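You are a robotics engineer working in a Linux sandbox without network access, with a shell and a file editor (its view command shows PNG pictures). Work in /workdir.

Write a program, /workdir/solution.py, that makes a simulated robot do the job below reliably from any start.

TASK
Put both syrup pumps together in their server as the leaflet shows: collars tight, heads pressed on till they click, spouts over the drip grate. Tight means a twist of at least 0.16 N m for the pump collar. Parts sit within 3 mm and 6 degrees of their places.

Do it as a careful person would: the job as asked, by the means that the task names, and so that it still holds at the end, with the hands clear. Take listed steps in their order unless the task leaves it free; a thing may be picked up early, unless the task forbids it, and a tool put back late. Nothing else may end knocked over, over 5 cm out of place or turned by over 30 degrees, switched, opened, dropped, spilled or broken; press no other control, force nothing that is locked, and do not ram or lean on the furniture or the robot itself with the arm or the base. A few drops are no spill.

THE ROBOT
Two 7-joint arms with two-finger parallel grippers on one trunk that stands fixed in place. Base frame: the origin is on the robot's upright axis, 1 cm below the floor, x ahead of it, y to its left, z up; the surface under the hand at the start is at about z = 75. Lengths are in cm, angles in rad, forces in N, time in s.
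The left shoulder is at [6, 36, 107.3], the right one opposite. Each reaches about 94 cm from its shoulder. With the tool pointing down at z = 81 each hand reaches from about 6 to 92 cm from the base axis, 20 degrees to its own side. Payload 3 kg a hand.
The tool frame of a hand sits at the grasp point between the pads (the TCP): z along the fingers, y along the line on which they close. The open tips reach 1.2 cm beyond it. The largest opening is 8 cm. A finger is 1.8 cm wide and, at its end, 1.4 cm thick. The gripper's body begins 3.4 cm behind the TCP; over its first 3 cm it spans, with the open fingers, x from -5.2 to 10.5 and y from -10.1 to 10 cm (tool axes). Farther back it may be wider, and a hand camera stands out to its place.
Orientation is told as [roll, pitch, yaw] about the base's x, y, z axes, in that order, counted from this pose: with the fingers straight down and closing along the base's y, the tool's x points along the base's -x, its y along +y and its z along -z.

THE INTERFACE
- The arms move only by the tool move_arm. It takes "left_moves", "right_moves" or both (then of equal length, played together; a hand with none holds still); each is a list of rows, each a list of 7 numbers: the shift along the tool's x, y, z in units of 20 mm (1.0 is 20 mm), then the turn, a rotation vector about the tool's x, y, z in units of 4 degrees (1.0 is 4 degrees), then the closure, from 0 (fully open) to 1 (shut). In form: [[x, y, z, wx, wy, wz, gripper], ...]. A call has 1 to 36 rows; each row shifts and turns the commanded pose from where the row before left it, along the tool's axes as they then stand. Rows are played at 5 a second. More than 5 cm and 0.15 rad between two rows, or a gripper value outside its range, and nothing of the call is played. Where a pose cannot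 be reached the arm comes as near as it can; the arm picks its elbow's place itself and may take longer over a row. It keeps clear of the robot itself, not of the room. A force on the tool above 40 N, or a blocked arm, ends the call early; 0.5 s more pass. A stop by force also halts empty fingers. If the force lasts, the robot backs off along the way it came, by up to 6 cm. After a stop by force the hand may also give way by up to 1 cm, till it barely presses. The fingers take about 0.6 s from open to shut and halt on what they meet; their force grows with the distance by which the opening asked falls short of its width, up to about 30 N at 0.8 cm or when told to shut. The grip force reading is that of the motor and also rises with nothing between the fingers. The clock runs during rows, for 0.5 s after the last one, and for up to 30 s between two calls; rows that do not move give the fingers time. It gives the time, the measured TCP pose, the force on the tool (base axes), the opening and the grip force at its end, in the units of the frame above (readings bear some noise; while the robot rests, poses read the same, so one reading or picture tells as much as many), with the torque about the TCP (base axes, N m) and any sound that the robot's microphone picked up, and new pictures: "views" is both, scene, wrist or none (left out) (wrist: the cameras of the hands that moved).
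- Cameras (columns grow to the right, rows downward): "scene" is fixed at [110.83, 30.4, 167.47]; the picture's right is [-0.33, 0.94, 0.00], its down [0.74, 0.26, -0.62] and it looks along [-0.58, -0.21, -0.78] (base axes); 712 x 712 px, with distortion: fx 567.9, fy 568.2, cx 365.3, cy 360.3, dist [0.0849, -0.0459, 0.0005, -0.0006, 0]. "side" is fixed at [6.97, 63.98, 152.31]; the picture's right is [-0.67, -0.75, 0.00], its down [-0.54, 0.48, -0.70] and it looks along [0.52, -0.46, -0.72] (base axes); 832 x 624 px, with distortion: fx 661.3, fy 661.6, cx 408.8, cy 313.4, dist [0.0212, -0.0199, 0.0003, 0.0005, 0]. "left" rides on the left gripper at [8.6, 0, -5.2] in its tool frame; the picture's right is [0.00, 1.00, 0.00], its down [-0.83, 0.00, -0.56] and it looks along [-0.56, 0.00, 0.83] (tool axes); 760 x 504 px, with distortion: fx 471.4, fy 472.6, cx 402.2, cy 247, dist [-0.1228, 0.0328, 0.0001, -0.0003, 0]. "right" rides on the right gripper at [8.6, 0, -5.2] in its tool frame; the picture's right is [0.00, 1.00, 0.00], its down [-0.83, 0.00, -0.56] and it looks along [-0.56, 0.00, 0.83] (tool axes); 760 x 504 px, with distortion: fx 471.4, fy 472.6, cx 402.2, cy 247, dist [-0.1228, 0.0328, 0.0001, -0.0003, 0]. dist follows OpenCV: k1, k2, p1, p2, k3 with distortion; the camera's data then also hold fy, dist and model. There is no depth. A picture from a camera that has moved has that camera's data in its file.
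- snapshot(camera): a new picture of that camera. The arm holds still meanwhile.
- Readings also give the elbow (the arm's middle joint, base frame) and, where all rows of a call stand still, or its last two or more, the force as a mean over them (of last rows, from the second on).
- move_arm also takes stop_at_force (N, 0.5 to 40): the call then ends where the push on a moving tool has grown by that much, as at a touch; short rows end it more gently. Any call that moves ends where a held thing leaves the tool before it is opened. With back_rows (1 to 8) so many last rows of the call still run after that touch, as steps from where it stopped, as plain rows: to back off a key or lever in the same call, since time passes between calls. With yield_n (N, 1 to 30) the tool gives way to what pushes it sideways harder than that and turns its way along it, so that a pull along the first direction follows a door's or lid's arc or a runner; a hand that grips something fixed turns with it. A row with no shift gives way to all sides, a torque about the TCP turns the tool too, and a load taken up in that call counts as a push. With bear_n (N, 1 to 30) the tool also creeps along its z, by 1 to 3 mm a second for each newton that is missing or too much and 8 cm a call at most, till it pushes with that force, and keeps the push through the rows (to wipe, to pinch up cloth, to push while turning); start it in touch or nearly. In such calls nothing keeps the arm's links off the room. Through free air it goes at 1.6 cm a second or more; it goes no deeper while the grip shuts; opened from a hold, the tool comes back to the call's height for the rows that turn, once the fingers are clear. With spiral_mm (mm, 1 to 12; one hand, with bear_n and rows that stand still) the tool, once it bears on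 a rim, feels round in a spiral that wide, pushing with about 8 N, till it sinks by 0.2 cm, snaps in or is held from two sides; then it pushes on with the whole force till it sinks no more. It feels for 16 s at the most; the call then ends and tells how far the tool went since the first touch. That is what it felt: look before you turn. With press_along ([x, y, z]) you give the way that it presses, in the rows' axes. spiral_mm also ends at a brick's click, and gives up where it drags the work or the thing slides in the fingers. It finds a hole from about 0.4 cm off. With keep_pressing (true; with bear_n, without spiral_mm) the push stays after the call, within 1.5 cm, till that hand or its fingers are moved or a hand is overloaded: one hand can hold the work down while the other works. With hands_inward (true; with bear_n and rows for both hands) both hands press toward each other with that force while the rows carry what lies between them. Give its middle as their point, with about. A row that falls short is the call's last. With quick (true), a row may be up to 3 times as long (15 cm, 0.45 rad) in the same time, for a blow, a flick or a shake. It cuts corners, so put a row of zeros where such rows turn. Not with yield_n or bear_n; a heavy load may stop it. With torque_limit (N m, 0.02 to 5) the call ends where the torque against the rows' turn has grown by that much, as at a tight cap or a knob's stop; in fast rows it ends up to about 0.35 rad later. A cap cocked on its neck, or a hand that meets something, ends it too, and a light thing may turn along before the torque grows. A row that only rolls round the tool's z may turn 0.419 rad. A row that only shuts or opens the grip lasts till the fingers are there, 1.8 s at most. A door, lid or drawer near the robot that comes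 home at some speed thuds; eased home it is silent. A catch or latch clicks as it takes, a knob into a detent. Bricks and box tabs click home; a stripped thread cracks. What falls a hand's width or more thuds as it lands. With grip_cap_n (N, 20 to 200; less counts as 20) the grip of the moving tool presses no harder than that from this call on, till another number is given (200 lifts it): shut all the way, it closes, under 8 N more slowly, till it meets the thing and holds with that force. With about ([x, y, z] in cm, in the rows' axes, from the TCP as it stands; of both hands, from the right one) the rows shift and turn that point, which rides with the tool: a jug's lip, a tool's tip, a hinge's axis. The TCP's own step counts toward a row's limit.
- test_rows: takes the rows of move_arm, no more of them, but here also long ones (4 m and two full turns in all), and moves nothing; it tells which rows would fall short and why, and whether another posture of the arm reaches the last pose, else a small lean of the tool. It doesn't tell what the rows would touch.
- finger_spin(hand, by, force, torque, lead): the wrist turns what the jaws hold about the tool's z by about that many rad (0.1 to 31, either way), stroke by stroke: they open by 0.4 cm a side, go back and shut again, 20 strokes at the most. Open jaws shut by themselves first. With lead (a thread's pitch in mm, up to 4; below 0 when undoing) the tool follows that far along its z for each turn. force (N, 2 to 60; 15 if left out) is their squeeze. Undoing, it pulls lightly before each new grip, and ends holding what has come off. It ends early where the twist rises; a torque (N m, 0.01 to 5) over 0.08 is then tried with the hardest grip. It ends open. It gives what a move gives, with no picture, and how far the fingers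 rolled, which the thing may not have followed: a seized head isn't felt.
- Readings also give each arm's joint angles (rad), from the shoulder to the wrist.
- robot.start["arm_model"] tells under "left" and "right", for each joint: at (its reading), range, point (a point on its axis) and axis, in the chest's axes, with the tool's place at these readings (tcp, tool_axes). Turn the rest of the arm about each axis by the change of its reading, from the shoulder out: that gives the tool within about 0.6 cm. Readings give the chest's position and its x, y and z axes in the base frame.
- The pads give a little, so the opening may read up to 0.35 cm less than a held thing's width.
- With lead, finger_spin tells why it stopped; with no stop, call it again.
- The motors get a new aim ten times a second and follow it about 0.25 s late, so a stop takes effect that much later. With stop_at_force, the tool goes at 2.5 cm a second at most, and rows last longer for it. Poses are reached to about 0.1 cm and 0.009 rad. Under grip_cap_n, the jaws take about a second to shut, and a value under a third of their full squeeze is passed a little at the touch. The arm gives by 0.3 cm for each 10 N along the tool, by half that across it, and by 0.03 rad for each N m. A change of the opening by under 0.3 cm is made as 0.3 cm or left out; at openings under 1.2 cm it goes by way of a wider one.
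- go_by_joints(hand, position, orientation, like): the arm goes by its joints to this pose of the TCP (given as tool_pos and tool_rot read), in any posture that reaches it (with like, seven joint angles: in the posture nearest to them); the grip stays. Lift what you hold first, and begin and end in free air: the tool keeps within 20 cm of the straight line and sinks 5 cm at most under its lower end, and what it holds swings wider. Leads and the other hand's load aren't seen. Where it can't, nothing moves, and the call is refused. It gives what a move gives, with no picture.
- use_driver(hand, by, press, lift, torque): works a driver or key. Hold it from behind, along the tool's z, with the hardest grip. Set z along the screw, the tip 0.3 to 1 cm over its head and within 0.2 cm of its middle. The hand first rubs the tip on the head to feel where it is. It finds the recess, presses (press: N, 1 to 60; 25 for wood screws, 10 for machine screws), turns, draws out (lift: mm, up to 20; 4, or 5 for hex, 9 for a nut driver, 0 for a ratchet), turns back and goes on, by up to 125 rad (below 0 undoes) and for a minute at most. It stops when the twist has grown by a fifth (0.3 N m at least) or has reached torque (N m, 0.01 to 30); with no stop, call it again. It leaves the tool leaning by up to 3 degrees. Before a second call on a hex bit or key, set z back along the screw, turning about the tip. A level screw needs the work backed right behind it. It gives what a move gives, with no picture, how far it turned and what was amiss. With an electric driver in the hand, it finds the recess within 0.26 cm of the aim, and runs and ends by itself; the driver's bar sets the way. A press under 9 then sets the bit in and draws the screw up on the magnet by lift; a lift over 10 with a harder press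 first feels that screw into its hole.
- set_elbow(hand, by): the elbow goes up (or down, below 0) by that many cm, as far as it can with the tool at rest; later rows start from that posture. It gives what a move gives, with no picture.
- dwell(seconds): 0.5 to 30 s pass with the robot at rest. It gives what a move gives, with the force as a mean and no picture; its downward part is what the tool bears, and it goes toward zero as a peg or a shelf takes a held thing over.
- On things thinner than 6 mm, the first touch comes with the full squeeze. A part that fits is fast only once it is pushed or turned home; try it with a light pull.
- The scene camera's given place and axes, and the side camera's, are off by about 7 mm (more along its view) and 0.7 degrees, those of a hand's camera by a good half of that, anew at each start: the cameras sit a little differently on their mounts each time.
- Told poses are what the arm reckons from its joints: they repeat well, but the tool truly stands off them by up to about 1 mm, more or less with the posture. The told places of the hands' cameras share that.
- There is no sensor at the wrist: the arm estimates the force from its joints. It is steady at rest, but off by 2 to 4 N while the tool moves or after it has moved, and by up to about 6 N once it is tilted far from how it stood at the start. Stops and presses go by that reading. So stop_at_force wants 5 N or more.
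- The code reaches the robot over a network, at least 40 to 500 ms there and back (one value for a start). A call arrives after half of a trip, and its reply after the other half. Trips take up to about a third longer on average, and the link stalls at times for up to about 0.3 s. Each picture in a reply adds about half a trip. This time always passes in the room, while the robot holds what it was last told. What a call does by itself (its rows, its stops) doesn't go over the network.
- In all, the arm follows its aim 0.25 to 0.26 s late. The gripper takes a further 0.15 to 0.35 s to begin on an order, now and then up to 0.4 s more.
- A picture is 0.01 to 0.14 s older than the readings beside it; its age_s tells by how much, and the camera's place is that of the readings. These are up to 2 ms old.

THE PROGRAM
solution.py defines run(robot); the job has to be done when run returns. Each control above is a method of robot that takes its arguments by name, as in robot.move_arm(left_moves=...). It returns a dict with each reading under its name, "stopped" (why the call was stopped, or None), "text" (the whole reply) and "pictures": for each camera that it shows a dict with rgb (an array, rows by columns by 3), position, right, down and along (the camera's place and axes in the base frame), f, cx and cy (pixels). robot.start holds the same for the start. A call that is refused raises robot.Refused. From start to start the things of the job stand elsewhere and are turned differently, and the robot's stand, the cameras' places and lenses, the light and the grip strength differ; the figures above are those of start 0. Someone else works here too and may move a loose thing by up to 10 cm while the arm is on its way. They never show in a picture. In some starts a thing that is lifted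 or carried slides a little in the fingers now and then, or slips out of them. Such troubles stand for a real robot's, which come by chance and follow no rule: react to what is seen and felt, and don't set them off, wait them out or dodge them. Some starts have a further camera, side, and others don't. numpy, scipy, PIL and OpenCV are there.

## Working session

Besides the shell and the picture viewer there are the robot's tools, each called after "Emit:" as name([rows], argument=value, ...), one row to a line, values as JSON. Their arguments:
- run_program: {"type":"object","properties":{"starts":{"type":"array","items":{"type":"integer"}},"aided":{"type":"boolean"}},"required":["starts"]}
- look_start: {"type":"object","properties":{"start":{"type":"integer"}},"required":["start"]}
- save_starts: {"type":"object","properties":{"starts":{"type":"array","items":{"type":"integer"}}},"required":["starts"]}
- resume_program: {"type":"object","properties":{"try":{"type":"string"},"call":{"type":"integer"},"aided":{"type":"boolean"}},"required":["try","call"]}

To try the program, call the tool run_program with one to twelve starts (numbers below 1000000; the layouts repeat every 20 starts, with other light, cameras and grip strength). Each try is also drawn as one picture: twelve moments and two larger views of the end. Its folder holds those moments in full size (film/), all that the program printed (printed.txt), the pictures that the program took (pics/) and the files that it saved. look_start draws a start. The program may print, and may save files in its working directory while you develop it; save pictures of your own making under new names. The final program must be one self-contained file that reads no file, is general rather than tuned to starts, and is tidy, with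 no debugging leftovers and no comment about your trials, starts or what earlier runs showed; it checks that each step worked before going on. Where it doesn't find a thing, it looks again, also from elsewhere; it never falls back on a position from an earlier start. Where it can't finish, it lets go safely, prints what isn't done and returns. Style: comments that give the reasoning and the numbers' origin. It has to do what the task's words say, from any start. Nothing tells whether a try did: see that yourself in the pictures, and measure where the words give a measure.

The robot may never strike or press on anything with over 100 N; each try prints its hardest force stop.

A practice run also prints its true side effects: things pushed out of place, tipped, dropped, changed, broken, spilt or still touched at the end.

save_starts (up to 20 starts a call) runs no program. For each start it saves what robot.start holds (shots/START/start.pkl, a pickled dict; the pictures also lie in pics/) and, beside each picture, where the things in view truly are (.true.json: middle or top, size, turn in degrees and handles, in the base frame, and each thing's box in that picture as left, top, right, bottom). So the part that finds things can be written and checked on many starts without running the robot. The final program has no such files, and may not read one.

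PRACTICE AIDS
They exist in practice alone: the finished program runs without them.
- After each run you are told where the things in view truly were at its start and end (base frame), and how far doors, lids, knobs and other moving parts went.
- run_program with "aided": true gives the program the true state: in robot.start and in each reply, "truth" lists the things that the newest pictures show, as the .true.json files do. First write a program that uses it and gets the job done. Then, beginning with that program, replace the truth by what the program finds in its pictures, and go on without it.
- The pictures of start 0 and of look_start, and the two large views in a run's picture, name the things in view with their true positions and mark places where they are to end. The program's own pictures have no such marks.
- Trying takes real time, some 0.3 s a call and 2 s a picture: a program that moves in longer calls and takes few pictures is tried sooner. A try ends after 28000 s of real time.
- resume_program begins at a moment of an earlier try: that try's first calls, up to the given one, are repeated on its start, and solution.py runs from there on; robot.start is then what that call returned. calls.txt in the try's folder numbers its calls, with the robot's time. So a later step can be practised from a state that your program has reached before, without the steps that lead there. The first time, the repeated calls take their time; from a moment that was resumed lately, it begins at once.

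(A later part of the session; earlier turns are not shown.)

```bash
cd /workdir && cat src/a_head.py src/f_bench.py src/d_space.py
```

```text
"""Puts both syrup pumps together in their server, in the order of the leaflet:
grate, barrels, balls, springs, plungers, collars, heads.

Every thing is a small model of boxes, cylinders and balls. The same models are
fitted to the hand cameras' pictures and drawn into a height map, against which
every grip and path is planned. Lengths are in cm, angles in rad, forces in N.
"""
import itertools
from dataclasses import dataclass
from functools import cache, cached_property, partial

import cv2
import numpy as np
from scipy import ndimage
from scipy.spatial.transform import Rotation


class Failed(Exception):
    """A step did not work; the text says what was seen or felt."""


class Stuck(Failed):
    """The arm did not get where it was sent."""


class Lost(Failed):
    """A needed thing was looked for everywhere, so there is no use in trying again."""


# --------------------------------------------------------------------- poses

X, Y, Z = np.eye(3)
# The tool's axes at zero roll, pitch and yaw.
FINGERS_DOWN = np.diag([-1.0, 1.0, -1.0, 1.0])


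def shift(x=0.0, y=0.0, z=0.0):
    pose = np.eye(4)
    pose[:3, 3] = x, y, z
    return pose


def turn(vector):
    pose = np.eye(4)
    pose[:3, :3] = Rotation.from_rotvec(vector).as_matrix()
    return pose


def inverse(pose):
    return np.linalg.inv(pose)


def apply(pose, points):
    """Points moved by one pose, or by each of a stack of poses."""
    return points @ np.swapaxes(pose[..., :3, :3], -1, -2) + pose[..., None, :3, 3]


def rotation_vector(pose):
    return Rotation.from_matrix(pose[..., :3, :3]).as_rotvec()


def angle_between(first, second):
    return norm(rotation_vector(inverse(first) @ second))


def heading(pose):
    return np.arctan2(pose[1, 0], pose[0, 0])


def norm(vectors):
    return np.linalg.norm(vectors, axis=-1)


def unit(vectors):
    return vectors / (norm(vectors)[..., None] + 1e-12)


def wrap(angle, period=2 * np.pi):
    return (angle + period / 2) % period - period / 2


def tool_pose(position, yaw, lean=0.0):
    """A positive lean brings the wrist out along the yaw and the camera up."""
    return shift(*position) @ turn(Z * yaw) @ turn(Y * lean) @ FINGERS_DOWN


def raised(pose, height):
    return shift(z=height) @ pose


def straight(start, end, step, angle_step=0.13):
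    """Evenly spaced poses after start, up to end."""
    move = end[:3, 3] - start[:3, 3]
    spin = rotation_vector(inverse(start) @ end)
    count = int(np.ceil(max(norm(move) / step, norm(spin) / angle_step, 1)))
    return [shift(*move * f) @ start @ turn(spin * f) for f in np.arange(1, count + 1) / count]


def spaced(low, high, step):
    return np.linspace(low, high, int(np.ceil((high - low) / step - 1e-9)) + 1)


def lattice(*axes):
    return np.stack(np.meshgrid(*axes, indexing="ij"), -1)


def circle(count):
    angles = np.arange(count) * 2 * np.pi / count
    return np.c_[np.cos(angles), np.sin(angles), np.zeros(count)]


# ------------------------------------------------------- getting about, looking

def looking(target, distance, yaw, lean, sight=Z):
    """The tool's pose that has the target this far from its camera, along this line of sight."""
    camera = tool_pose((0, 0, 0), yaw, lean) @ CAMERA
    return tool_pose(target - apply(camera, unit(sight) * distance)[0], yaw, lean)


def lean_of(poses):
    return np.arccos(np.clip(-poses[..., 2, 2], -1, 1))


# Camera place, yaw and lean for the left hand; the right hand mirrors them. Together they
# show every spot within reach from at least three sides.
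SURVEY = (((58, 60, 116), -1.57, 0), ((56, 38, 122), -1.57, 0.6), ((56, 10, 122), -1.57, 0.6),
          ((30, 8, 118), -1.2, 0.45), ((28, 32, 118), -0.25, 0.15), ((55, 26, 118), 0, 0),
          ((48, 2, 116), 1.3, 0))
YAWS = np.arange(24) * np.pi / 12
# The share of its edges that a thing has to show to count as seen; the bare table gives 0.1.
SEEN = 0.26


class Bench:
    """The robot at its table: moves one arm at a time and keeps the scene up to date."""

    def __init__(self, robot):
        readings = dict(robot.start)
        self.arms = [Arm(robot, hand, readings) for hand in ("left", "right")]
        self.scene = Scene()
        self.parked = set()
        self.doubted = set()  # things that were not seen where the scene has them
        self.cleared = set()  # and those that were then found just there
        self.slid = np.zeros(3)  # how far the robot has pushed the server in all

    def space(self, *ignored, ceiling=None):
        """The height map of all things but the ignored ones."""
        things = self.scene.without(*ignored, *self.scene.all("floor"))
        return HeightMap(things, self.scene.table, ceiling)

    @property
    def ceiling(self):
        """The height that the hands travel over: that of the tallest part, since any of them
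        may have been moved, and a lost one may stand on the server. Until the large things are
        found it is that of the leaflet."""
        if "leaflet" in self.scene.missing() or not self.scene.all("server"):
            return self.scene.table + 27
        tops = [apply(thing.pose, thing.bounds)[:, 2].max()
                for thing in self.scene.all("server", *PARTS)]
        return max(tops + [self.scene.table + SERVER_TOP + part.bounds[1, 2]
                           for part in self.doubted if part.kind in PARTS])

    def route(self, arm, start, end):
        """Points on a short way over the bare table, away from its edge and from narrow gaps."""
        cells = lattice(np.arange(0.0, 110), np.arange(-85.0, 85))
        heights = (self.space().height(cells, 2.4) - self.scene.table).clip(0)
        # What each cm of the way costs: 1 in the open, from 36 to 74 cm off the shoulder.
        toll = (1 + 10 * (heights > 0) + ndimage.uniform_filter(heights, 21) / 2
                + (13 - self.scene.inside_border(cells)).clip(0)
                + (abs(norm(cells - arm.chain.shoulder[:2]) - 55) - 19).clip(0))
        to_go = np.where(norm(cells - end) < 1, 0, np.inf)
        for _ in range(200):
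            for shape, length in ((cv2.MORPH_CROSS, 1), (cv2.MORPH_RECT, 2 ** 0.5)):
                onward = cv2.erode(to_go, cv2.getStructuringElement(shape, (3, 3)))
                to_go = np.minimum(to_go, onward + length * toll)
        points = [np.rint(start)]
        while norm(points[-1] - end) >= 1:
            steps = norm(cells - points[-1])
            near = (steps > 0) & (steps < 1.5)
            points.append(cells[near][((to_go[near] - to_go[steps == 0]) / steps[near]).argmin()])
        return ndimage.uniform_filter1d([start] * 2 + points + [end] * 3, 5, 0, mode="nearest")

    def low_way(self, arm, goal):
        """The poses that carry the held part to the goal, or None. They keep it low, since a part
        that falls far, or on an edge, can roll off the table or out of reach."""
        ends = np.array([arm.pose, goal])
        route = self.route(arm, *apply(ends, arm.load.core)[:, 0, :2])
        first, last = arm.chain.polar(ends)
        count = 2 + int(max(len(route) / 1.5, norm((last - first)[3:]) / 0.11))  # about 9 cm/s
        gone = np.linspace(0, len(route), count)
        route = ndimage.zoom(route, (count / len(route), 1), order=1, mode="nearest")
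        # What stands round the hand has just been seen. The farther it goes, the more room it
        # leaves for things that were moved meanwhile, up to the 10 cm that the task names.
        strays = (gone / 3).clip(0, 10)[:, None, None] * circle(8)[:, None, None]
        work = HeightMap(self.scene.all("server", *PARTS), self.scene.table)
        # A part may have tilted in the fingers by 0.25 rad.
        space, margin = self.space(ceiling=self.scene.table), 0.8 + round(arm.load.radius / 4, 1)
        for power in (1, 2, 0.5):  # far out, the hand has to keep its lean for longer
            shares = (gone[:, None] / gone[-1]) ** power
            poses = arm.chain.from_polar(first + shares * (last - first))
            poses[:, :2, 3] += route - apply(poses, arm.load.core)[:, 0, :2]
            heights, hand = poses[:, 2, 3], apply(poses, hand_skin(1.8))
            heights += np.max([space.lift_needed(arm.body(poses), margin),
                               space.lift_needed(hand, 2), *work.lift_needed(hand + strays, 2)], 0)
            heights += space.lift_needed(arm.chain.forearm(arm.chain.solve(poses)[0]), 3).clip(0)
            heights[:] = ndimage.maximum_filter1d(heights, 3).clip(arm.pose[2, 3] - gone)
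            heights[:] = ndimage.grey_closing(heights, 9)
            joints, slack = arm.chain.solve(poses)
            if (slack.min() > -0.03 and abs(np.diff(joints, axis=0)).max() < 1
                    and space.is_clear(arm.chain.forearm(joints), 1.4)):
                return [*poses, goal]
        return None

    def cross(self, arm, goal):
        """Goes to the goal, and feels its way once it is within 8 mm of anything."""
        space = self.space()
        lift = max(space.lift_needed(arm.body(goal), 0.8), 0)
        try:
            if arm.load and not self.doubted and (way := self.low_way(arm, raised(goal, lift))):
                arm.glide(way)
            else:
                arm.travel(raised(goal, lift), self.space(ceiling=self.ceiling))
        except Stuck:  # it may still get away lower down, over just what stands there
            arm.travel(raised(goal, lift), space)
        if lift:
            arm.descend(goal)

    def park(self, arm):
        if arm not in self.parked:
            self.cross(arm, tool_pose((22, 72 * arm.side, 112), 0.4 * arm.side))
            self.parked.add(arm)

    def travel(self, arm, goal):
        for other in self.arms:
            if other is not arm:
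                self.park(other)
        self.parked.discard(arm)
        self.cross(arm, goal)

    def rate(self, arm, poses, opening, space, hanging=FINGER_TIP):
        """How much room joints, hand and fingers have in each pose, from 0 to 3; -inf where the
        hand, with something `hanging` that far below it, can't come down to it from above."""
        above = poses.copy()
        above[:, 2, 3] = np.maximum(poses[:, 2, 3], self.ceiling + hanging + 5)
        joints, slack = arm.chain.solve(poses)
        for higher in (above, (poses + above) / 2):  # up there no last corrections need room
            slack = np.minimum(slack, arm.chain.solve(higher)[1] + 0.05)
        openings, index = np.unique(opening * np.ones(len(poses)), return_inverse=True)
        jaws = np.array([finger_skin(gap) for gap in openings])
        scores, reached = np.full(len(poses), -np.inf), np.flatnonzero(slack > 0.06)
        for first in range(0, len(reached), 50):  # few at a time, to spare memory
            some = reached[first:first + 50]
            hand = np.minimum(space.clearance(apply(poses[some], hand_skin(0.9)), 0.6),
                              space.clearance(arm.chain.forearm(joints[some]), 0.6))
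            tips = space.clearance(apply(poses[some], jaws[index[some]]), 0.1)
            room = np.minimum([slack[some] / 0.4, hand / 1.4, tips / 0.8], 1).sum(0)
            scores[some] = np.where((hand >= 0.4) & (tips >= 0), room, -np.inf)
        for pose in arm.hindered:
            scores -= 2 * (norm((poses - pose)[:, :2, 3]) + 5 * angle_between(pose, poses) < 0.9)
        return scores

    def look(self, arm):
        """Takes a picture and makes sure that nothing in it has left its place. With a part in the
        hand only the server is worth going to look for."""
        view = arm.view()
        gone = set(self.scene.vanished(view)) - self.cleared
        self.doubt(*gone & {self.scene.server} if arm.load else gone)
        return view

    def doubt(self, *things):
        if things:
            self.doubted |= {self.scene.server if thing.fitted else thing for thing in things}
            raise Failed(f"the {things[0].kind} is not seen where it was")

    def face(self, arms, thing, distance, used_eyes=()):
        """Gives a camera a free view of the thing from a new side; returns its arm."""
        target = thing.middle
        # A held part hides the picture's middle, but not its upper left.
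        sight = np.array([-0.55, -0.2, 1]) if any(arm.load for arm in arms) else Z
        poses = np.array([looking(target, distance + extra, yaw, lean, sight) for extra in (0, 8)
                          for lean in (0, 0.3, 0.6, -0.3) for yaw in YAWS])
        eyes = (poses @ CAMERA)[:, :3, 3]
        points = apply(thing.pose, Search.template(Thing(thing.kind, UPRIGHT))[0][:20])
        sights = (points - eyes[:, None]).reshape(-1, 3)
        depth = cast(self.scene.without(*self.scene.with_contents(thing)),
                     np.repeat(eyes, len(points), 0), unit(sights))[0]
        merit = (4 * (depth > norm(sights)).reshape(len(eyes), -1).mean(1)
                 - 0.5 * lean_of(poses) - 0.02 * norm(eyes - target))
        for eye in used_eyes:
            merit += 3 * np.minimum(norm(unit(eyes - target) - unit(eye - target)), 0.75)
        space, options = self.space(ceiling=self.ceiling), []
        for arm in arms:
            joints, slack = arm.chain.solve(poses)
            usable = (slack > 0.1) & (space.lift_needed(arm.body(poses), 2.4) <= 0)
            usable &= space.lift_needed(arm.chain.forearm(joints), 2.4) <= 0
            if arm.load:  # should it slip, it is to land on the table
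                usable &= self.scene.inside_border(poses[:, :3, 3]) > 3
            way = abs(joints - arm.reading("joint angles")).max(1)
            scores = merit + 3 * np.minimum(slack, 0.3) - 0.2 * way
            options += [(scores[k], arm, poses[k]) for k in np.flatnonzero(usable)]
        if not options:
            raise Failed(f"no camera can be brought to the {thing.kind}")
        _, arm, pose = max(options, key=lambda option: option[0])
        self.travel(arm, pose)
        return arm

    def look_around(self, arms, thing, distance, count):
        views = []
        for _ in range(count):
            arms = [self.face(arms, thing, distance, [view.eye for view in views])]
            views.append(arms[0].view())
        return views

    def survey(self, offset=0):
        """Pictures of the whole table, from places moved by the offset."""
        views = []
        for arm in self.arms:
            for eye, yaw, lean in SURVEY:
                eye = (eye + offset * np.array([1, -1, -0.5])) * (1, arm.side, 1)
                self.travel(arm, looking(eye, 0, (yaw + offset / 20) * arm.side, lean))
                views.append(arm.view())
        return views

    def find_everything(self):
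        """Looks for what is missing from other places; if that fails too, it begins afresh."""
        afresh, further = self.scene.calibrate, self.scene.find_missing
        for offset, read in (0, afresh), (4, further), (-4, afresh), (2, partial(further, bar=0.5)):
            read(views := self.survey(offset))
            missing = [kind for kind in self.scene.missing() if kind in ("server", *PARTS)]
            if not missing:
                return self.tune_cameras(views)
        raise Lost(f"nowhere to be seen: {', '.join(missing)}")

    def tune_cameras(self, views):
        """All of a mount's error shows only between views of one thing from opposite sides and
        from near and far, which the survey may lack."""
        for arm, distance in itertools.product(reversed(self.arms), (24, 38)):
            try:
                views += self.look_around([arm], self.scene.server, distance, 3)
            except Failed as failure:
                print(f"{arm.hand} camera: {failure}")
        for reach in (0.8, 0.4):
            self.scene.fit(self.scene.all(*SHARP_EDGED), views, reach, calibrate=True)


# ---------------------------------------------------------------- free space

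class HeightMap:
    """The tops of the known things. What lies above it can also be reached from straight above."""

    CELL = 0.2
    CORNER = np.array([-10.0, -100.0])
    CELLS = (700, 1000)

    def __init__(self, things, table, ceiling=None):
        self.table = table
        self.tops = np.full(self.CELLS, ceiling or -np.inf, np.float32)
        self.grown = {}
        for thing in things:
            outline = apply(thing.pose, lattice(*thing.bounds.T).reshape(-1, 3))
            (i0, j0), (i1, j1) = self.cell(outline.min(0)), self.cell(outline.max(0))
            cells = lattice(np.arange(i0, i1 + 1), np.arange(j0, j1 + 1)).reshape(-1, 2)
            sky = np.c_[self.CORNER + cells * self.CELL, np.full(len(cells), 200.0)]
            depth = cast([thing], sky, np.tile(-Z, (len(cells), 1)))[0]
            self.tops[tuple(cells.T)] = np.maximum(self.tops[tuple(cells.T)], 200 - depth)

    def cell(self, points):
        index = np.rint((points[..., :2] - self.CORNER) / self.CELL).astype(int)
        return tuple(np.clip(index[..., k], 0, self.CELLS[k] - 1) for k in (0, 1))

    def height(self, points, margin=0.0):
        """The highest top within `margin` of each point; -inf over the bare table."""
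        if margin not in self.grown:
            size = 2 * round(margin / self.CELL) + 1
            disc = cv2.getStructuringElement(cv2.MORPH_ELLIPSE, (size, size))
            self.grown[margin] = cv2.dilate(self.tops, disc)
        return self.grown[margin][self.cell(points)]

    def lift_needed(self, clouds, margin):
        """How far each cloud of points has to rise to keep `margin` from every thing."""
        return (self.height(clouds, margin) + margin - clouds[..., 2]).max(-1)

    def is_clear(self, clouds, margin):
        return self.lift_needed(clouds, margin).max() <= 0

    def clearance(self, clouds, over_table):
        """The room that each cloud has, in steps up to 2.4 cm; -1 where it meets something."""
        room = np.full(len(clouds), -1.0)
        alive = np.flatnonzero(clouds[..., 2].min(-1) > self.table + over_table)
        for margin in (0.0, 0.2, 0.4, 0.8, 1.4, 2.4):
            alive = alive[self.lift_needed(clouds[alive], margin) <= 0]
            room[alive] = margin
        return room
```

```bash
cd /workdir && cat src/c_vision.py
```

```text
# ------------------------------------------------------------------ pictures

# A pixel is described by four logarithmic figures, each less that of the table in the same
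# camera, so that exposure and colour cast drop out: light, warmth (red over blue), redness
# (red over green, beyond what goes with the warmth) and fine detail. Anything grey is 0.24
# cooler than the brown table. The ranges hold nine tenths of each material's pixels.
ANY = (-9, 9)
GREY, PLAIN = (-0.31, -0.16), (-0.04, 0.04)
LOOKS = {
    TABLE: ((-0.8, 0.2), (-0.05, 0.14), PLAIN, ANY),
    WHITE: ((0.0, 9), (-0.3, -0.09), PLAIN, ANY),
    BLACK: ((-9, -0.05), GREY, PLAIN, ANY),
    STEEL: ((0.1, 9), GREY, PLAIN, ANY),
    MIRROR: ((-0.8, 0.7), (-0.5, 0.12), PLAIN, ANY),
    HOLE: ((-9, 0.0), (-0.35, -0.1), PLAIN, ANY),
    HOLLOW: (ANY, (-0.35, -0.1), PLAIN, ANY),
    SHADE: ((-9, 0.15), (-0.3, -0.1), PLAIN, ANY),
    RED: (ANY, (0.25, 9), (0.2, 9), ANY),
    LABEL: (ANY, (0.0, 9), (0.1, 9), ANY),
    BLUE: (ANY, (-0.8, -0.53), (-0.08, 0.04), ANY),
    PEG: ((-9, 0.1), (-0.9, -0.53), (-0.08, 0.04), (0.03, 9)),
    COIL: (ANY, (-0.42, -0.12), PLAIN, (0.06, 9)),
    SHINE: ((0.1, 9), (-0.48, -0.12), PLAIN, (0.04, 9)),
    PAPER: ((0.15, 9), (-0.25, -0.12), PLAIN, ANY),
    FOOD: (ANY, ANY, (-9, -0.12), ANY),
    ANYTHING: (ANY, ANY, ANY, ANY),
    ROBOT: (ANY, ANY, ANY, ANY),
}
LOOK_LOW, LOOK_HIGH = np.array([LOOKS[key] for key in sorted(LOOKS)], np.float32).transpose(2, 0, 1)
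LOOK_SPREAD = np.array([0.17, 0.045, 0.05, 0.02], np.float32)


def looks_like(colours, material):
    """From 1 inside the material's ranges to 0 far outside them."""
    excess = np.maximum(LOOK_LOW[material] - colours, colours - LOOK_HIGH[material])
    excess = np.maximum(excess, 0) / LOOK_SPREAD
    return np.exp(-0.5 * np.einsum("...i,...i", excess, excess))


def sample(image, pixels):
    return cv2.remap(image, pixels.astype(np.float32), None, cv2.INTER_LINEAR,
                     borderMode=cv2.BORDER_REPLICATE)


class Camera:
    """A hand's camera: its lens, how it truly sits on its mount, and how it sees the table."""

    def __init__(self, picture, tool):
        self.focal = np.array([picture["f"], picture.get("fy", picture["f"])])
        self.centre = np.array([picture["cx"], picture["cy"]])
        self.distortion = np.array(picture.get("dist", np.zeros(5)), float)
        self.size = np.array(picture["rgb"].shape[1::-1])
        self.mount = inverse(tool) @ told_pose(picture)
        self.error = np.eye(4)
        self.table_colour = np.zeros(4, np.float32)

    def bend(self, x, y):
        k1, k2, p1, p2, k3 = self.distortion
        square = x * x + y * y
        gain = 1 + square * (k1 + square * (k2 + square * k3))
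        return np.stack([x * gain + 2 * p1 * x * y + p2 * (square + 2 * x * x),
                         y * gain + 2 * p2 * x * y + p1 * (square + 2 * y * y)], -1)

    def pixels(self, points):
        depth = np.maximum(points[..., 2], 0.5)
        return self.bend(points[..., 0] / depth, points[..., 1] / depth) * self.focal + self.centre

    def rays(self, pixels):
        bent = flat = (pixels - self.centre) / self.focal
        for _ in range(6):
            flat = flat + bent - self.bend(*flat.T)
        return unit(np.c_[flat, np.ones(len(flat))])

    @cached_property
    def grid(self):
        """Every second pixel, as a picture, and their rays."""
        pixels = lattice(*[np.arange(0, n, Search.STRIDE) for n in self.size]).swapaxes(0, 1)
        return pixels, self.rays(pixels.reshape(-1, 2))


def told_pose(picture):
    axes = np.transpose([picture["right"], picture["down"], picture["along"]])
    return shift(*picture["position"]) @ turn(rotation_vector(axes))


class View:
    """One picture with the pose of the camera, and of the fingers and their load in it."""

    SCALE = np.float32(4096)  # the figures are kept in 16 bits

    def __init__(self, picture, camera, gap, load=None):
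        self.rgb, self.camera, self.told = picture["rgb"], camera, told_pose(picture)
        self.tool = self.told @ inverse(camera.mount)
        self.in_hand = [Thing("fingers", self.tool, fingers(gap, 0.2))]
        if load:
            self.in_hand.append(Thing(load.kind, self.tool @ load.pose))
        self.figures = {}

    @property
    def pose(self):
        return self.told @ self.camera.error

    @property
    def eye(self):
        return self.pose[:3, 3]

    def pixels(self, points):
        return self.camera.pixels(apply(inverse(self.pose), points))

    def rays(self, pixels):
        return self.camera.rays(pixels) @ self.pose[:3, :3].T

    def shows(self, pixels, border=2):
        return ((pixels > border) & (pixels < self.camera.size - 1 - border)).all(-1)

    def may_show(self, thing):
        x, y, z = apply(inverse(self.pose), thing.middle)[0]
        # The picture spans about 45 degrees to either side and 32 degrees up and down.
        return max(abs(x) - z, abs(y) - 0.62 * z) < 1.2 * thing.radius

    def render(self, things):
        """Distance, material and index of the thing that each pixel of the grid should show."""
        pixels, rays = self.camera.grid
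        return (found.reshape(pixels.shape[:2])
                for found in cast(things, self.eye, rays @ self.pose[:3, :3].T))

    def colours(self, pixels, blur=1):
        """The four figures of LOOKS at these pixels."""
        if blur not in self.figures:
            def smooth(image, sigma):
                return cv2.GaussianBlur(image, None, sigma * blur)

            rgb = self.rgb.astype(np.float32) + 8  # keeps the grain of black pixels small
            red, green, blue = cv2.split(np.log(smooth(rgb, 1.2)))
            light = np.log(smooth(rgb.mean(-1), 0.7))
            detail = smooth(abs(light - smooth(light, 2.0)), 2.0)
            figures = cv2.merge([light, red - blue, red - green - 0.55 * (red - blue), detail])
            self.figures[blur] = (figures * self.SCALE).astype(np.int16)
        return sample(self.figures[blur], pixels) / self.SCALE - self.camera.table_colour


class Outline:
    """The edges that a thing should show in one view, and the steps in the picture near them."""

    def __init__(self, thing, view, world, reach):
        self.thing, self.view = thing, view
        pixel_size = norm(thing.middle - view.eye) / view.camera.focal[0]
        step = max(4 * pixel_size, thing.radius / 30)
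        # A spring's coils and a ball's highlights only merge into an outline at 1 mm a pixel.
        self.blur = max(1, round(0.1 / pixel_size)) if thing.kind in FAINT else 1
        points, ahead = [], []
        for solid in thing.solids:
            frame = thing.pose @ solid.frame
            local, directions = solid.edges(apply(inverse(frame), view.eye)[0], step)
            points.append(apply(frame, local))
            ahead.append(apply(frame, local + 0.01 * directions))
        points, ahead = np.vstack(points), np.vstack(ahead)
        shown = view.shows(view.pixels(points), 6)
        points, pixels = points[shown], view.pixels(points[shown])
        normals = unit(view.pixels(ahead[shown]) - pixels)[:, ::-1] * (1, -1)
        rays = np.vstack([unit(points - view.eye), view.rays(pixels - 0.4 * normals),
                          view.rays(pixels + 0.4 * normals)])
        depth, material, _ = (found.reshape(3, -1)
                              for found in cast([*world, *view.in_hand], view.eye, rays))
        real = ((depth[0] > norm(points - view.eye) - 0.1) & (material[1] != material[2])
                & (material != ROBOT).all(0))
        self.points, self.pixels, self.normals = points[real], pixels[real], normals[real]
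        self.sides = material[1:, real]
        if real.any():
            # Pixels across the edge for each cm that its point moves along x, y and z.
            moved = view.pixels(self.points[:, None] + 0.01 * np.eye(3)) - self.pixels[:, None]
            self.rates = np.einsum("nij,nj->ni", moved, self.normals) / 0.01 / self.blur
            self.scale = norm(self.rates)
            self.find_steps(int(reach * self.scale.max()) + 6)

    def find_steps(self, length):
        """Weighs each step across the edge by its height and by the colours on its two sides."""
        offsets = np.arange(-length, length + 1)
        across = self.blur * offsets[:, None] * self.normals[:, None]
        colours = self.view.colours(self.pixels[:, None] + across, self.blur)
        light = np.exp(colours[..., 0])
        # In units of what the table's own mottling gives from one pixel to the next.
        slope = np.hypot(np.gradient(light, axis=1) / light.mean(1, keepdims=True) / 0.008,
                         norm(np.gradient(colours[..., 1:3], axis=1)) / 0.006)
        before, peak, after = slope[:, 2:-4], slope[:, 3:-3], slope[:, 4:-2]
        fits = (looks_like(colours[:, :-6], self.sides[0][:, None])
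                * looks_like(colours[:, 6:], self.sides[1][:, None]))
        self.weights = (((peak > before) & (peak >= after)) * peak ** 2 / (peak ** 2 + 16)
                        * (0.1 + 0.9 * fits))
        self.offsets = offsets[3:-3] + np.clip(
            (after - before) / (2 * abs(2 * peak - before - after) + 1e-6), -0.5, 0.5)

    def match(self, moved, window):
        """Where each edge point is drawn to, how firmly, and the width of its window in pixels."""
        width = np.maximum(window * self.scale, 1.0)
        pull = self.weights * np.exp(-0.5 * ((self.offsets - moved[:, None]) / width[:, None]) ** 2)
        share = pull ** 2 + 1e-12
        return (share * self.offsets).sum(1) / share.sum(1), pull.max(1), width

    def rates_about(self, centre, axes):
        """The edges' movement for shifts along, and turns about, these axes through the centre."""
        return np.c_[self.rates @ axes, np.cross(self.points - centre, self.rates) @ axes]


# How far a pose may be off before the fit, as shifts along and turns about x, y and z.
ON_THE_TABLE = (0.5, 0.5, 0, 0, 0, 0.1)
SIDEWAYS = (0.1, 0.1, 0, 0, 0, 0)
UP_AND_DOWN = (0, 0, 0.5, 0, 0, 0)
ON_THE_MOUNT = (0.4, 0.4, 0.4, 0.007, 0.007, 0.007)


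class Scene:
    """What is known of the table and of the things on it."""

    def __init__(self):
        self.table = 74.2  # a first guess from the robot's description; calibrate() measures it
        self.doubt = None  # how far the cameras may be off
        self.corner = None  # the frame at the table's near left corner
        self.things = []

    def all(self, *kinds):
        return [thing for thing in self.things if thing.kind in kinds]

    @property
    def server(self):
        return self.all("server")[0]

    def with_contents(self, thing):
        return [thing] + [part for part in self.things if part.fitted and thing.kind == "server"]

    def displace(self, thing, way):
        for part in self.with_contents(thing):
            part.pose = shift(*way) @ part.pose

    def without(self, *things):
        return [thing for thing in self.things if thing not in things]

    def ground(self, points):
        """The height of table or drying board under the points."""
        height = np.full(points.shape[:-1], self.table)
        for board in self.all("board"):
            plate = board.solids[0].half
            local = (points[..., :2] - board.position[:2]) @ board.pose[:2, :2]
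            height = height + 2 * plate[2] * (abs(local) < plate[:2]).all(-1)
        return height

    def inside_border(self, points):
        """How far the points lie inside the table's edge."""
        local = (points[..., :2] - self.corner[:2, 3]) @ self.corner[:2, :2]
        ahead, left = np.moveaxis(local, -1, 0)
        return np.minimum(np.minimum(ahead, TABLE_DEPTH - ahead), -left)

    def find_table(self, views):
        """Takes the table's colour from the middle of the work area, and its edge from that."""
        cells = lattice(np.arange(5.0, 95), np.arange(-60.0, 85), [self.table])[:, :, 0]
        middle = (abs(cells[..., :2] - (55, 0)) < (18, 50)).all(-1)
        pixels = {view: view.pixels(cells) for view in views}
        for camera in {view.camera for view in views}:
            camera.table_colour += np.median(np.vstack(
                [view.colours(pixels[view])[view.shows(pixels[view]) & middle]
                 for view in views if view.camera is camera]), 0)
        seen = sum(view.shows(pixels[view]) for view in views)
        brown = sum(view.shows(pixels[view]) * looks_like(view.colours(pixels[view]), TABLE)
                    for view in views)
        evidence = ((brown - seen / 2) / (seen + 0.5)).ravel()
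        steps, best = np.arange(-120.0, 120), -np.inf
        for yaw in np.arange(-0.3, 0.3, 0.01):
            ahead, left = (cells[..., :2].reshape(-1, 2) @ turn(Z * yaw)[:2, :2]).T
            inside = np.histogram2d(-ahead, left, steps, weights=evidence)[0].cumsum(0).cumsum(1)
            # Things cover much of the table, so only the 2 cm on either side of its edge count.
            contrast = 2 * inside[2:-2, 2:-2] - inside[:-4, :-4] - inside[4:, 4:]
            if contrast.max() > best:
                best, (i, j) = contrast.max(), np.unravel_index(contrast.argmax(), contrast.shape)
                self.corner = turn(Z * yaw) @ shift(-steps[i + 3], steps[j + 3])
        self.things = [Thing(kind, raised(self.corner, self.table)) for kind in SURROUNDINGS]

    def calibrate(self, views):
        """Fits the cameras' mounts and the table's height to the large things in the views."""
        self.find_table(views)
        self.doubt = 0.4  # as the robot's description says, and a tenth of that after the fit
        self.find_missing(views, ("board", "server", "leaflet", "grate", "barrel"))
        self.doubt = 0.04
        for reach in (1.5, 0.5):
            self.fit(self.all(*SHARP_EDGED), views, reach, calibrate=True)
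        self.things = self.all(*SURROUNDINGS)
        self.find_missing(views)
        self.fit(self.all(*SHARP_EDGED), views, 0.4, calibrate=True)

    def missing(self):
        return [kind for kind, count in COUNTS.items() if len(self.all(kind)) < count]

    def find_missing(self, views, kinds=None, bar=1.0):
        search = Search(self, views, bar=bar)
        for kind in kinds or self.missing():
            search.find(kind, COUNTS[kind] - len(self.all(kind)))

    def find_again(self, thing, **search):
        """Searches the views for a thing that has left its place; True if it is found."""
        group, back = self.with_contents(thing), inverse(thing.pose)
        solids = [solid.moved(back @ part.pose) for part in group for solid in part.solids]
        self.things = self.without(*group)
        found = Search(self, **search).find(thing.kind, 1, solids)
        self.things = self.without(*found) + group
        for whole, part in itertools.product(found, group):
            part.pose = whole.pose @ back @ part.pose
        return bool(found)

    def refine(self, thing, views, freedom=ON_THE_TABLE):
        """Fits a thing on the table, which takes its contents along; returns the support."""
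        back = inverse(thing.pose)
        support = self.fit([thing], views, 0.8, freedom)
        for part in self.with_contents(thing)[1:]:
            part.pose = thing.pose @ back @ part.pose
        return support

    def support(self, things, views):
        return self.fit(things, views, 0.3, np.zeros(6))

    def vanished(self, view):
        """The things in whose place the view shows the bare table or board."""
        things = [thing for thing in [*self.things, *view.in_hand] if view.may_show(thing)]
        depth, material, owner = view.render(things)
        colours = view.colours(view.camera.grid[0])
        bare = (np.maximum(looks_like(colours, TABLE), looks_like(colours, BLUE))
                > looks_like(colours, material) + 0.5)
        area = (Search.STRIDE * depth / view.camera.focal[0]) ** 2
        gone = []
        for index, thing in enumerate(things):
            own = (owner == index) & (material != MIRROR)
            # Most of a small thing; of a large one, a strip of 20 square cm.
            if (thing in self.things and not thing.fitted
                    and thing.kind not in ("leaflet", *SURROUNDINGS, *SOFT)
                    and area[own & bare].sum() > min(0.6 * area[own].sum() + 0.25, 20)):
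                gone.append(thing)
        return gone

    def fit(self, things, views, reach, freedom=ON_THE_TABLE, axes=np.eye(3), calibrate=False):
        """Moves the things, from up to `reach` off, until their edges lie on the pictures' edges.

        With calibrate, the cameras' mounts and the table's height are fitted along with them.
        Returns the share of the expected edges that the pictures bear out.
        """
        world = self.without(*things) + things
        cameras = list({view.camera: None for view in views}) if calibrate else []
        block = {owner: slice(6 * k, 6 * k + 6) for k, owner in enumerate(things + cameras)}
        count = 6 * len(block) + 1
        for span in (reach, reach / 3):
            outlines = [Outline(thing, view, world, span) for thing in things for view in views
                        if view.may_show(thing)]
            rates = {line: np.zeros((len(line.points), count))
                     for line in outlines if len(line.points)}
            if not rates:
                return 0.0
            for line, rate in rates.items():
                view = line.view
                rate[:, block[line.thing]] = line.rates_about(line.thing.middle, axes) * freedom
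                if calibrate:
                    rate[:, block[view.camera]] = (-line.rates_about(view.eye, view.pose[:3, :3])
                                                   * ON_THE_MOUNT)
                    rate[:, -1] = line.rates[:, 2]
            change = np.zeros(count)
            for window in np.geomspace(span * 0.7, max(span / 8, self.doubt), 7):
                normal, drive = np.eye(count), np.zeros(count)
                for line, rate in rates.items():
                    target, firmness, width = line.match(rate @ change, window)
                    weighted = rate.T * firmness / width ** 2
                    normal += weighted @ rate
                    drive += weighted @ target
                change = np.linalg.solve(normal, drive)
            for thing in things:
                move, spin = (change[block[thing]] * freedom).reshape(2, 3) @ axes.T
                about = shift(*thing.middle)
                thing.pose = shift(*move) @ about @ turn(spin) @ inverse(about) @ thing.pose
            for camera in cameras:
                move, spin = (change[block[camera]] * ON_THE_MOUNT).reshape(2, 3)
                camera.error = camera.error @ shift(*move) @ turn(spin)
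            self.table += change[-1]
            for thing in world:
                thing.pose = raised(thing.pose, change[-1])
        support = np.concatenate([line.match(rate @ change, self.doubt + 0.04)[1]
                                  for line, rate in rates.items()])
        return support.sum() / (len(support) + 3)


class Search:
    """Looks for things in what the known things leave unexplained in a set of views."""

    STRIDE = 2

    def __init__(self, scene, views, centre=(64, -5), half=(46, 75), level=0, bar=1.0):
        """With a level, the search is for things that rest that high up on something else.
        The bar is the share of the usual evidence that is asked for."""
        self.scene, self.views = scene, views
        self.centre, self.half, self.level, self.bar = centre, half, level, bar
        self.colours, self.depth, self.material = {}, {}, {}
        for view in views:
            pixels = view.camera.grid[0]
            self.colours[view] = view.colours(pixels)
            self.depth[view] = np.full(pixels.shape[:2], 999, np.float32)
            self.material[view] = np.full(pixels.shape[:2], TABLE, np.int8)
            self.explain([*scene.things, *view.in_hand], view)

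    def explain(self, things, view):
        depth, material, _ = view.render([thing for thing in things if view.may_show(thing)])
        nearer = depth < self.depth[view]
        self.depth[view][nearer], self.material[view][nearer] = depth[nearer], material[nearer]

    def gain(self, view, material):
        """For each pixel: how much better the material fits than what is known there, how much
        that counts, and the known depth. Only the table and the board are plain enough to
        count in full."""
        colours, known = self.colours[view], self.material[view]
        if not self.level:
            plain = [known == TABLE, np.isin(known, (BLUE, PEG))]
            known = np.select(plain, [TABLE, BLUE], ANYTHING)
        weight = np.where(known == ANYTHING, 0.3, 1).astype(np.float32)
        return cv2.merge([(looks_like(colours, material) - looks_like(colours, known)) * weight,
                          weight, self.depth[view]])

    @staticmethod
    def template(thing):
        """Surface points, with their materials, as often as they show from above."""
        random = np.random.default_rng(0)
        aims = apply(thing.pose, random.uniform(*thing.bounds, (1500, 3)))
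        rays = unit(np.c_[random.uniform(-0.6, 0.6, (1500, 2)), -np.ones(1500)])
        depth, material, _ = cast([thing], aims - 60 * rays, rays)
        hits = np.flatnonzero(np.isfinite(depth))[:160]
        return aims[hits] + (depth[hits, None] - 60) * rays[hits], material[hits]

    def evidence(self, points, gains):
        """How much better a material, with these gains, explains the views at these points."""
        total, seen = 0.0, 0.7
        for view in self.views:
            pixels = view.pixels(points)
            gain, weight, depth = cv2.split(sample(gains[view], pixels / self.STRIDE))
            visible = view.shows(pixels) & (depth > norm(points - view.eye))
            total, seen = total + gain * visible, seen + weight * visible
        return total / seen

    def candidates(self, model, period, count):
        """The best places and turns for a thing that rests as the model does."""
        step = max(0.4, model.radius / 13)
        points, materials = self.template(model)
        margin = int(norm(points[:, :2]).max() / step) + 1
        counts = (np.array(self.half) / step).astype(int)
        cells = self.centre + step * lattice(*[np.arange(-n, n + 1) for n in counts + margin])
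        ground, layers = np.maximum(self.scene.ground(cells), self.scene.table + self.level), {}
        keys = list(zip(np.rint(points[:, 2] / (2.5 * step) - 0.01) * 2.5 * step, materials))
        for material in set(materials):
            gains = {view: self.gain(view, material) for view in self.views}
            layers |= {key: self.evidence(np.dstack([cells, ground + key[0]]), gains)
                       for key in set(keys) if key[1] == material}
        poses = [turn(Z * yaw) for yaw in np.arange(0, period + 1e-6, 1.5 / margin)]
        scores = np.zeros((len(poses), *2 * counts + 1), np.float32)
        for score, pose in zip(scores, poses):
            corners = np.rint(apply(pose, points)[:, :2] / step).astype(int) + margin
            for (i, j), key in zip(corners, keys):
                score += layers[key][i:i + score.shape[0], j:j + score.shape[1]] / len(keys)
        # A thing stands out from its surroundings; a spot on something larger does not.
        around = (1, 4 * margin + 1, 4 * margin + 1)
        scores -= 1.5 * ndimage.uniform_filter(scores.clip(0), around, mode="constant")
        best_nearby = ndimage.maximum_filter(scores, 7, mode=("wrap", "nearest", "nearest"))
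        peaks = np.argwhere((scores == best_nearby) & (scores > 0.03))
        for k, i, j in sorted(peaks, key=lambda peak: -scores[tuple(peak)])[:count]:
            cell = i + margin, j + margin
            pose = shift(*cells[cell], ground[cell]) @ poses[k] @ model.pose
            yield scores[k, i, j], Thing(model.kind, pose, model.solids)

    def find(self, kind, count=1, solids=None):
        """Adds up to `count` things of this kind to the scene, and returns them."""
        rated, found = [], []
        for rest, period in RESTS[kind]:
            for score, thing in self.candidates(Thing(kind, rest, solids), period, count + 4):
                reach = 0.5 + thing.radius / 12 + 2 * self.scene.doubt
                rated.append((score, self.scene.fit([thing], self.views, reach), thing))
        # A spring has the colour of a plunger, so where edges can be had they count double.
        power = 1 if kind in (*FAINT, *SOFT) else 2
        for score, support, thing in sorted(rated, key=lambda entry: -entry[0] * entry[1] ** power):
            if (len(found) < count and is_convincing(kind, score, support / self.bar)
                    and not any(overlap(thing, other) for other in self.scene.things + found)):
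                found.append(thing)
        self.scene.things += found
        for view in self.views:
            self.explain(found, view)
        return found


def overlap(thing, other):
    """Whether two finds are one and the same, as when a collar's shiny rim passes for a ball."""
    if thing.kind == other.kind:
        return min(norm(thing.middle - other.middle), norm(thing.position - other.position)) < 1.5
    point = apply(inverse(other.pose), thing.core)[0]
    return other.kind in ("collar", "leaflet") and np.allclose(point, point.clip(*other.bounds))


def is_convincing(kind, score, support):
    """True things score from 0.2 and show 0.3 to 0.8 of their edges; chance patterns reach either
    figure, but seldom both."""
    return score > 0.2 if kind in SOFT else support > 0.27 and score * support > 0.08
```

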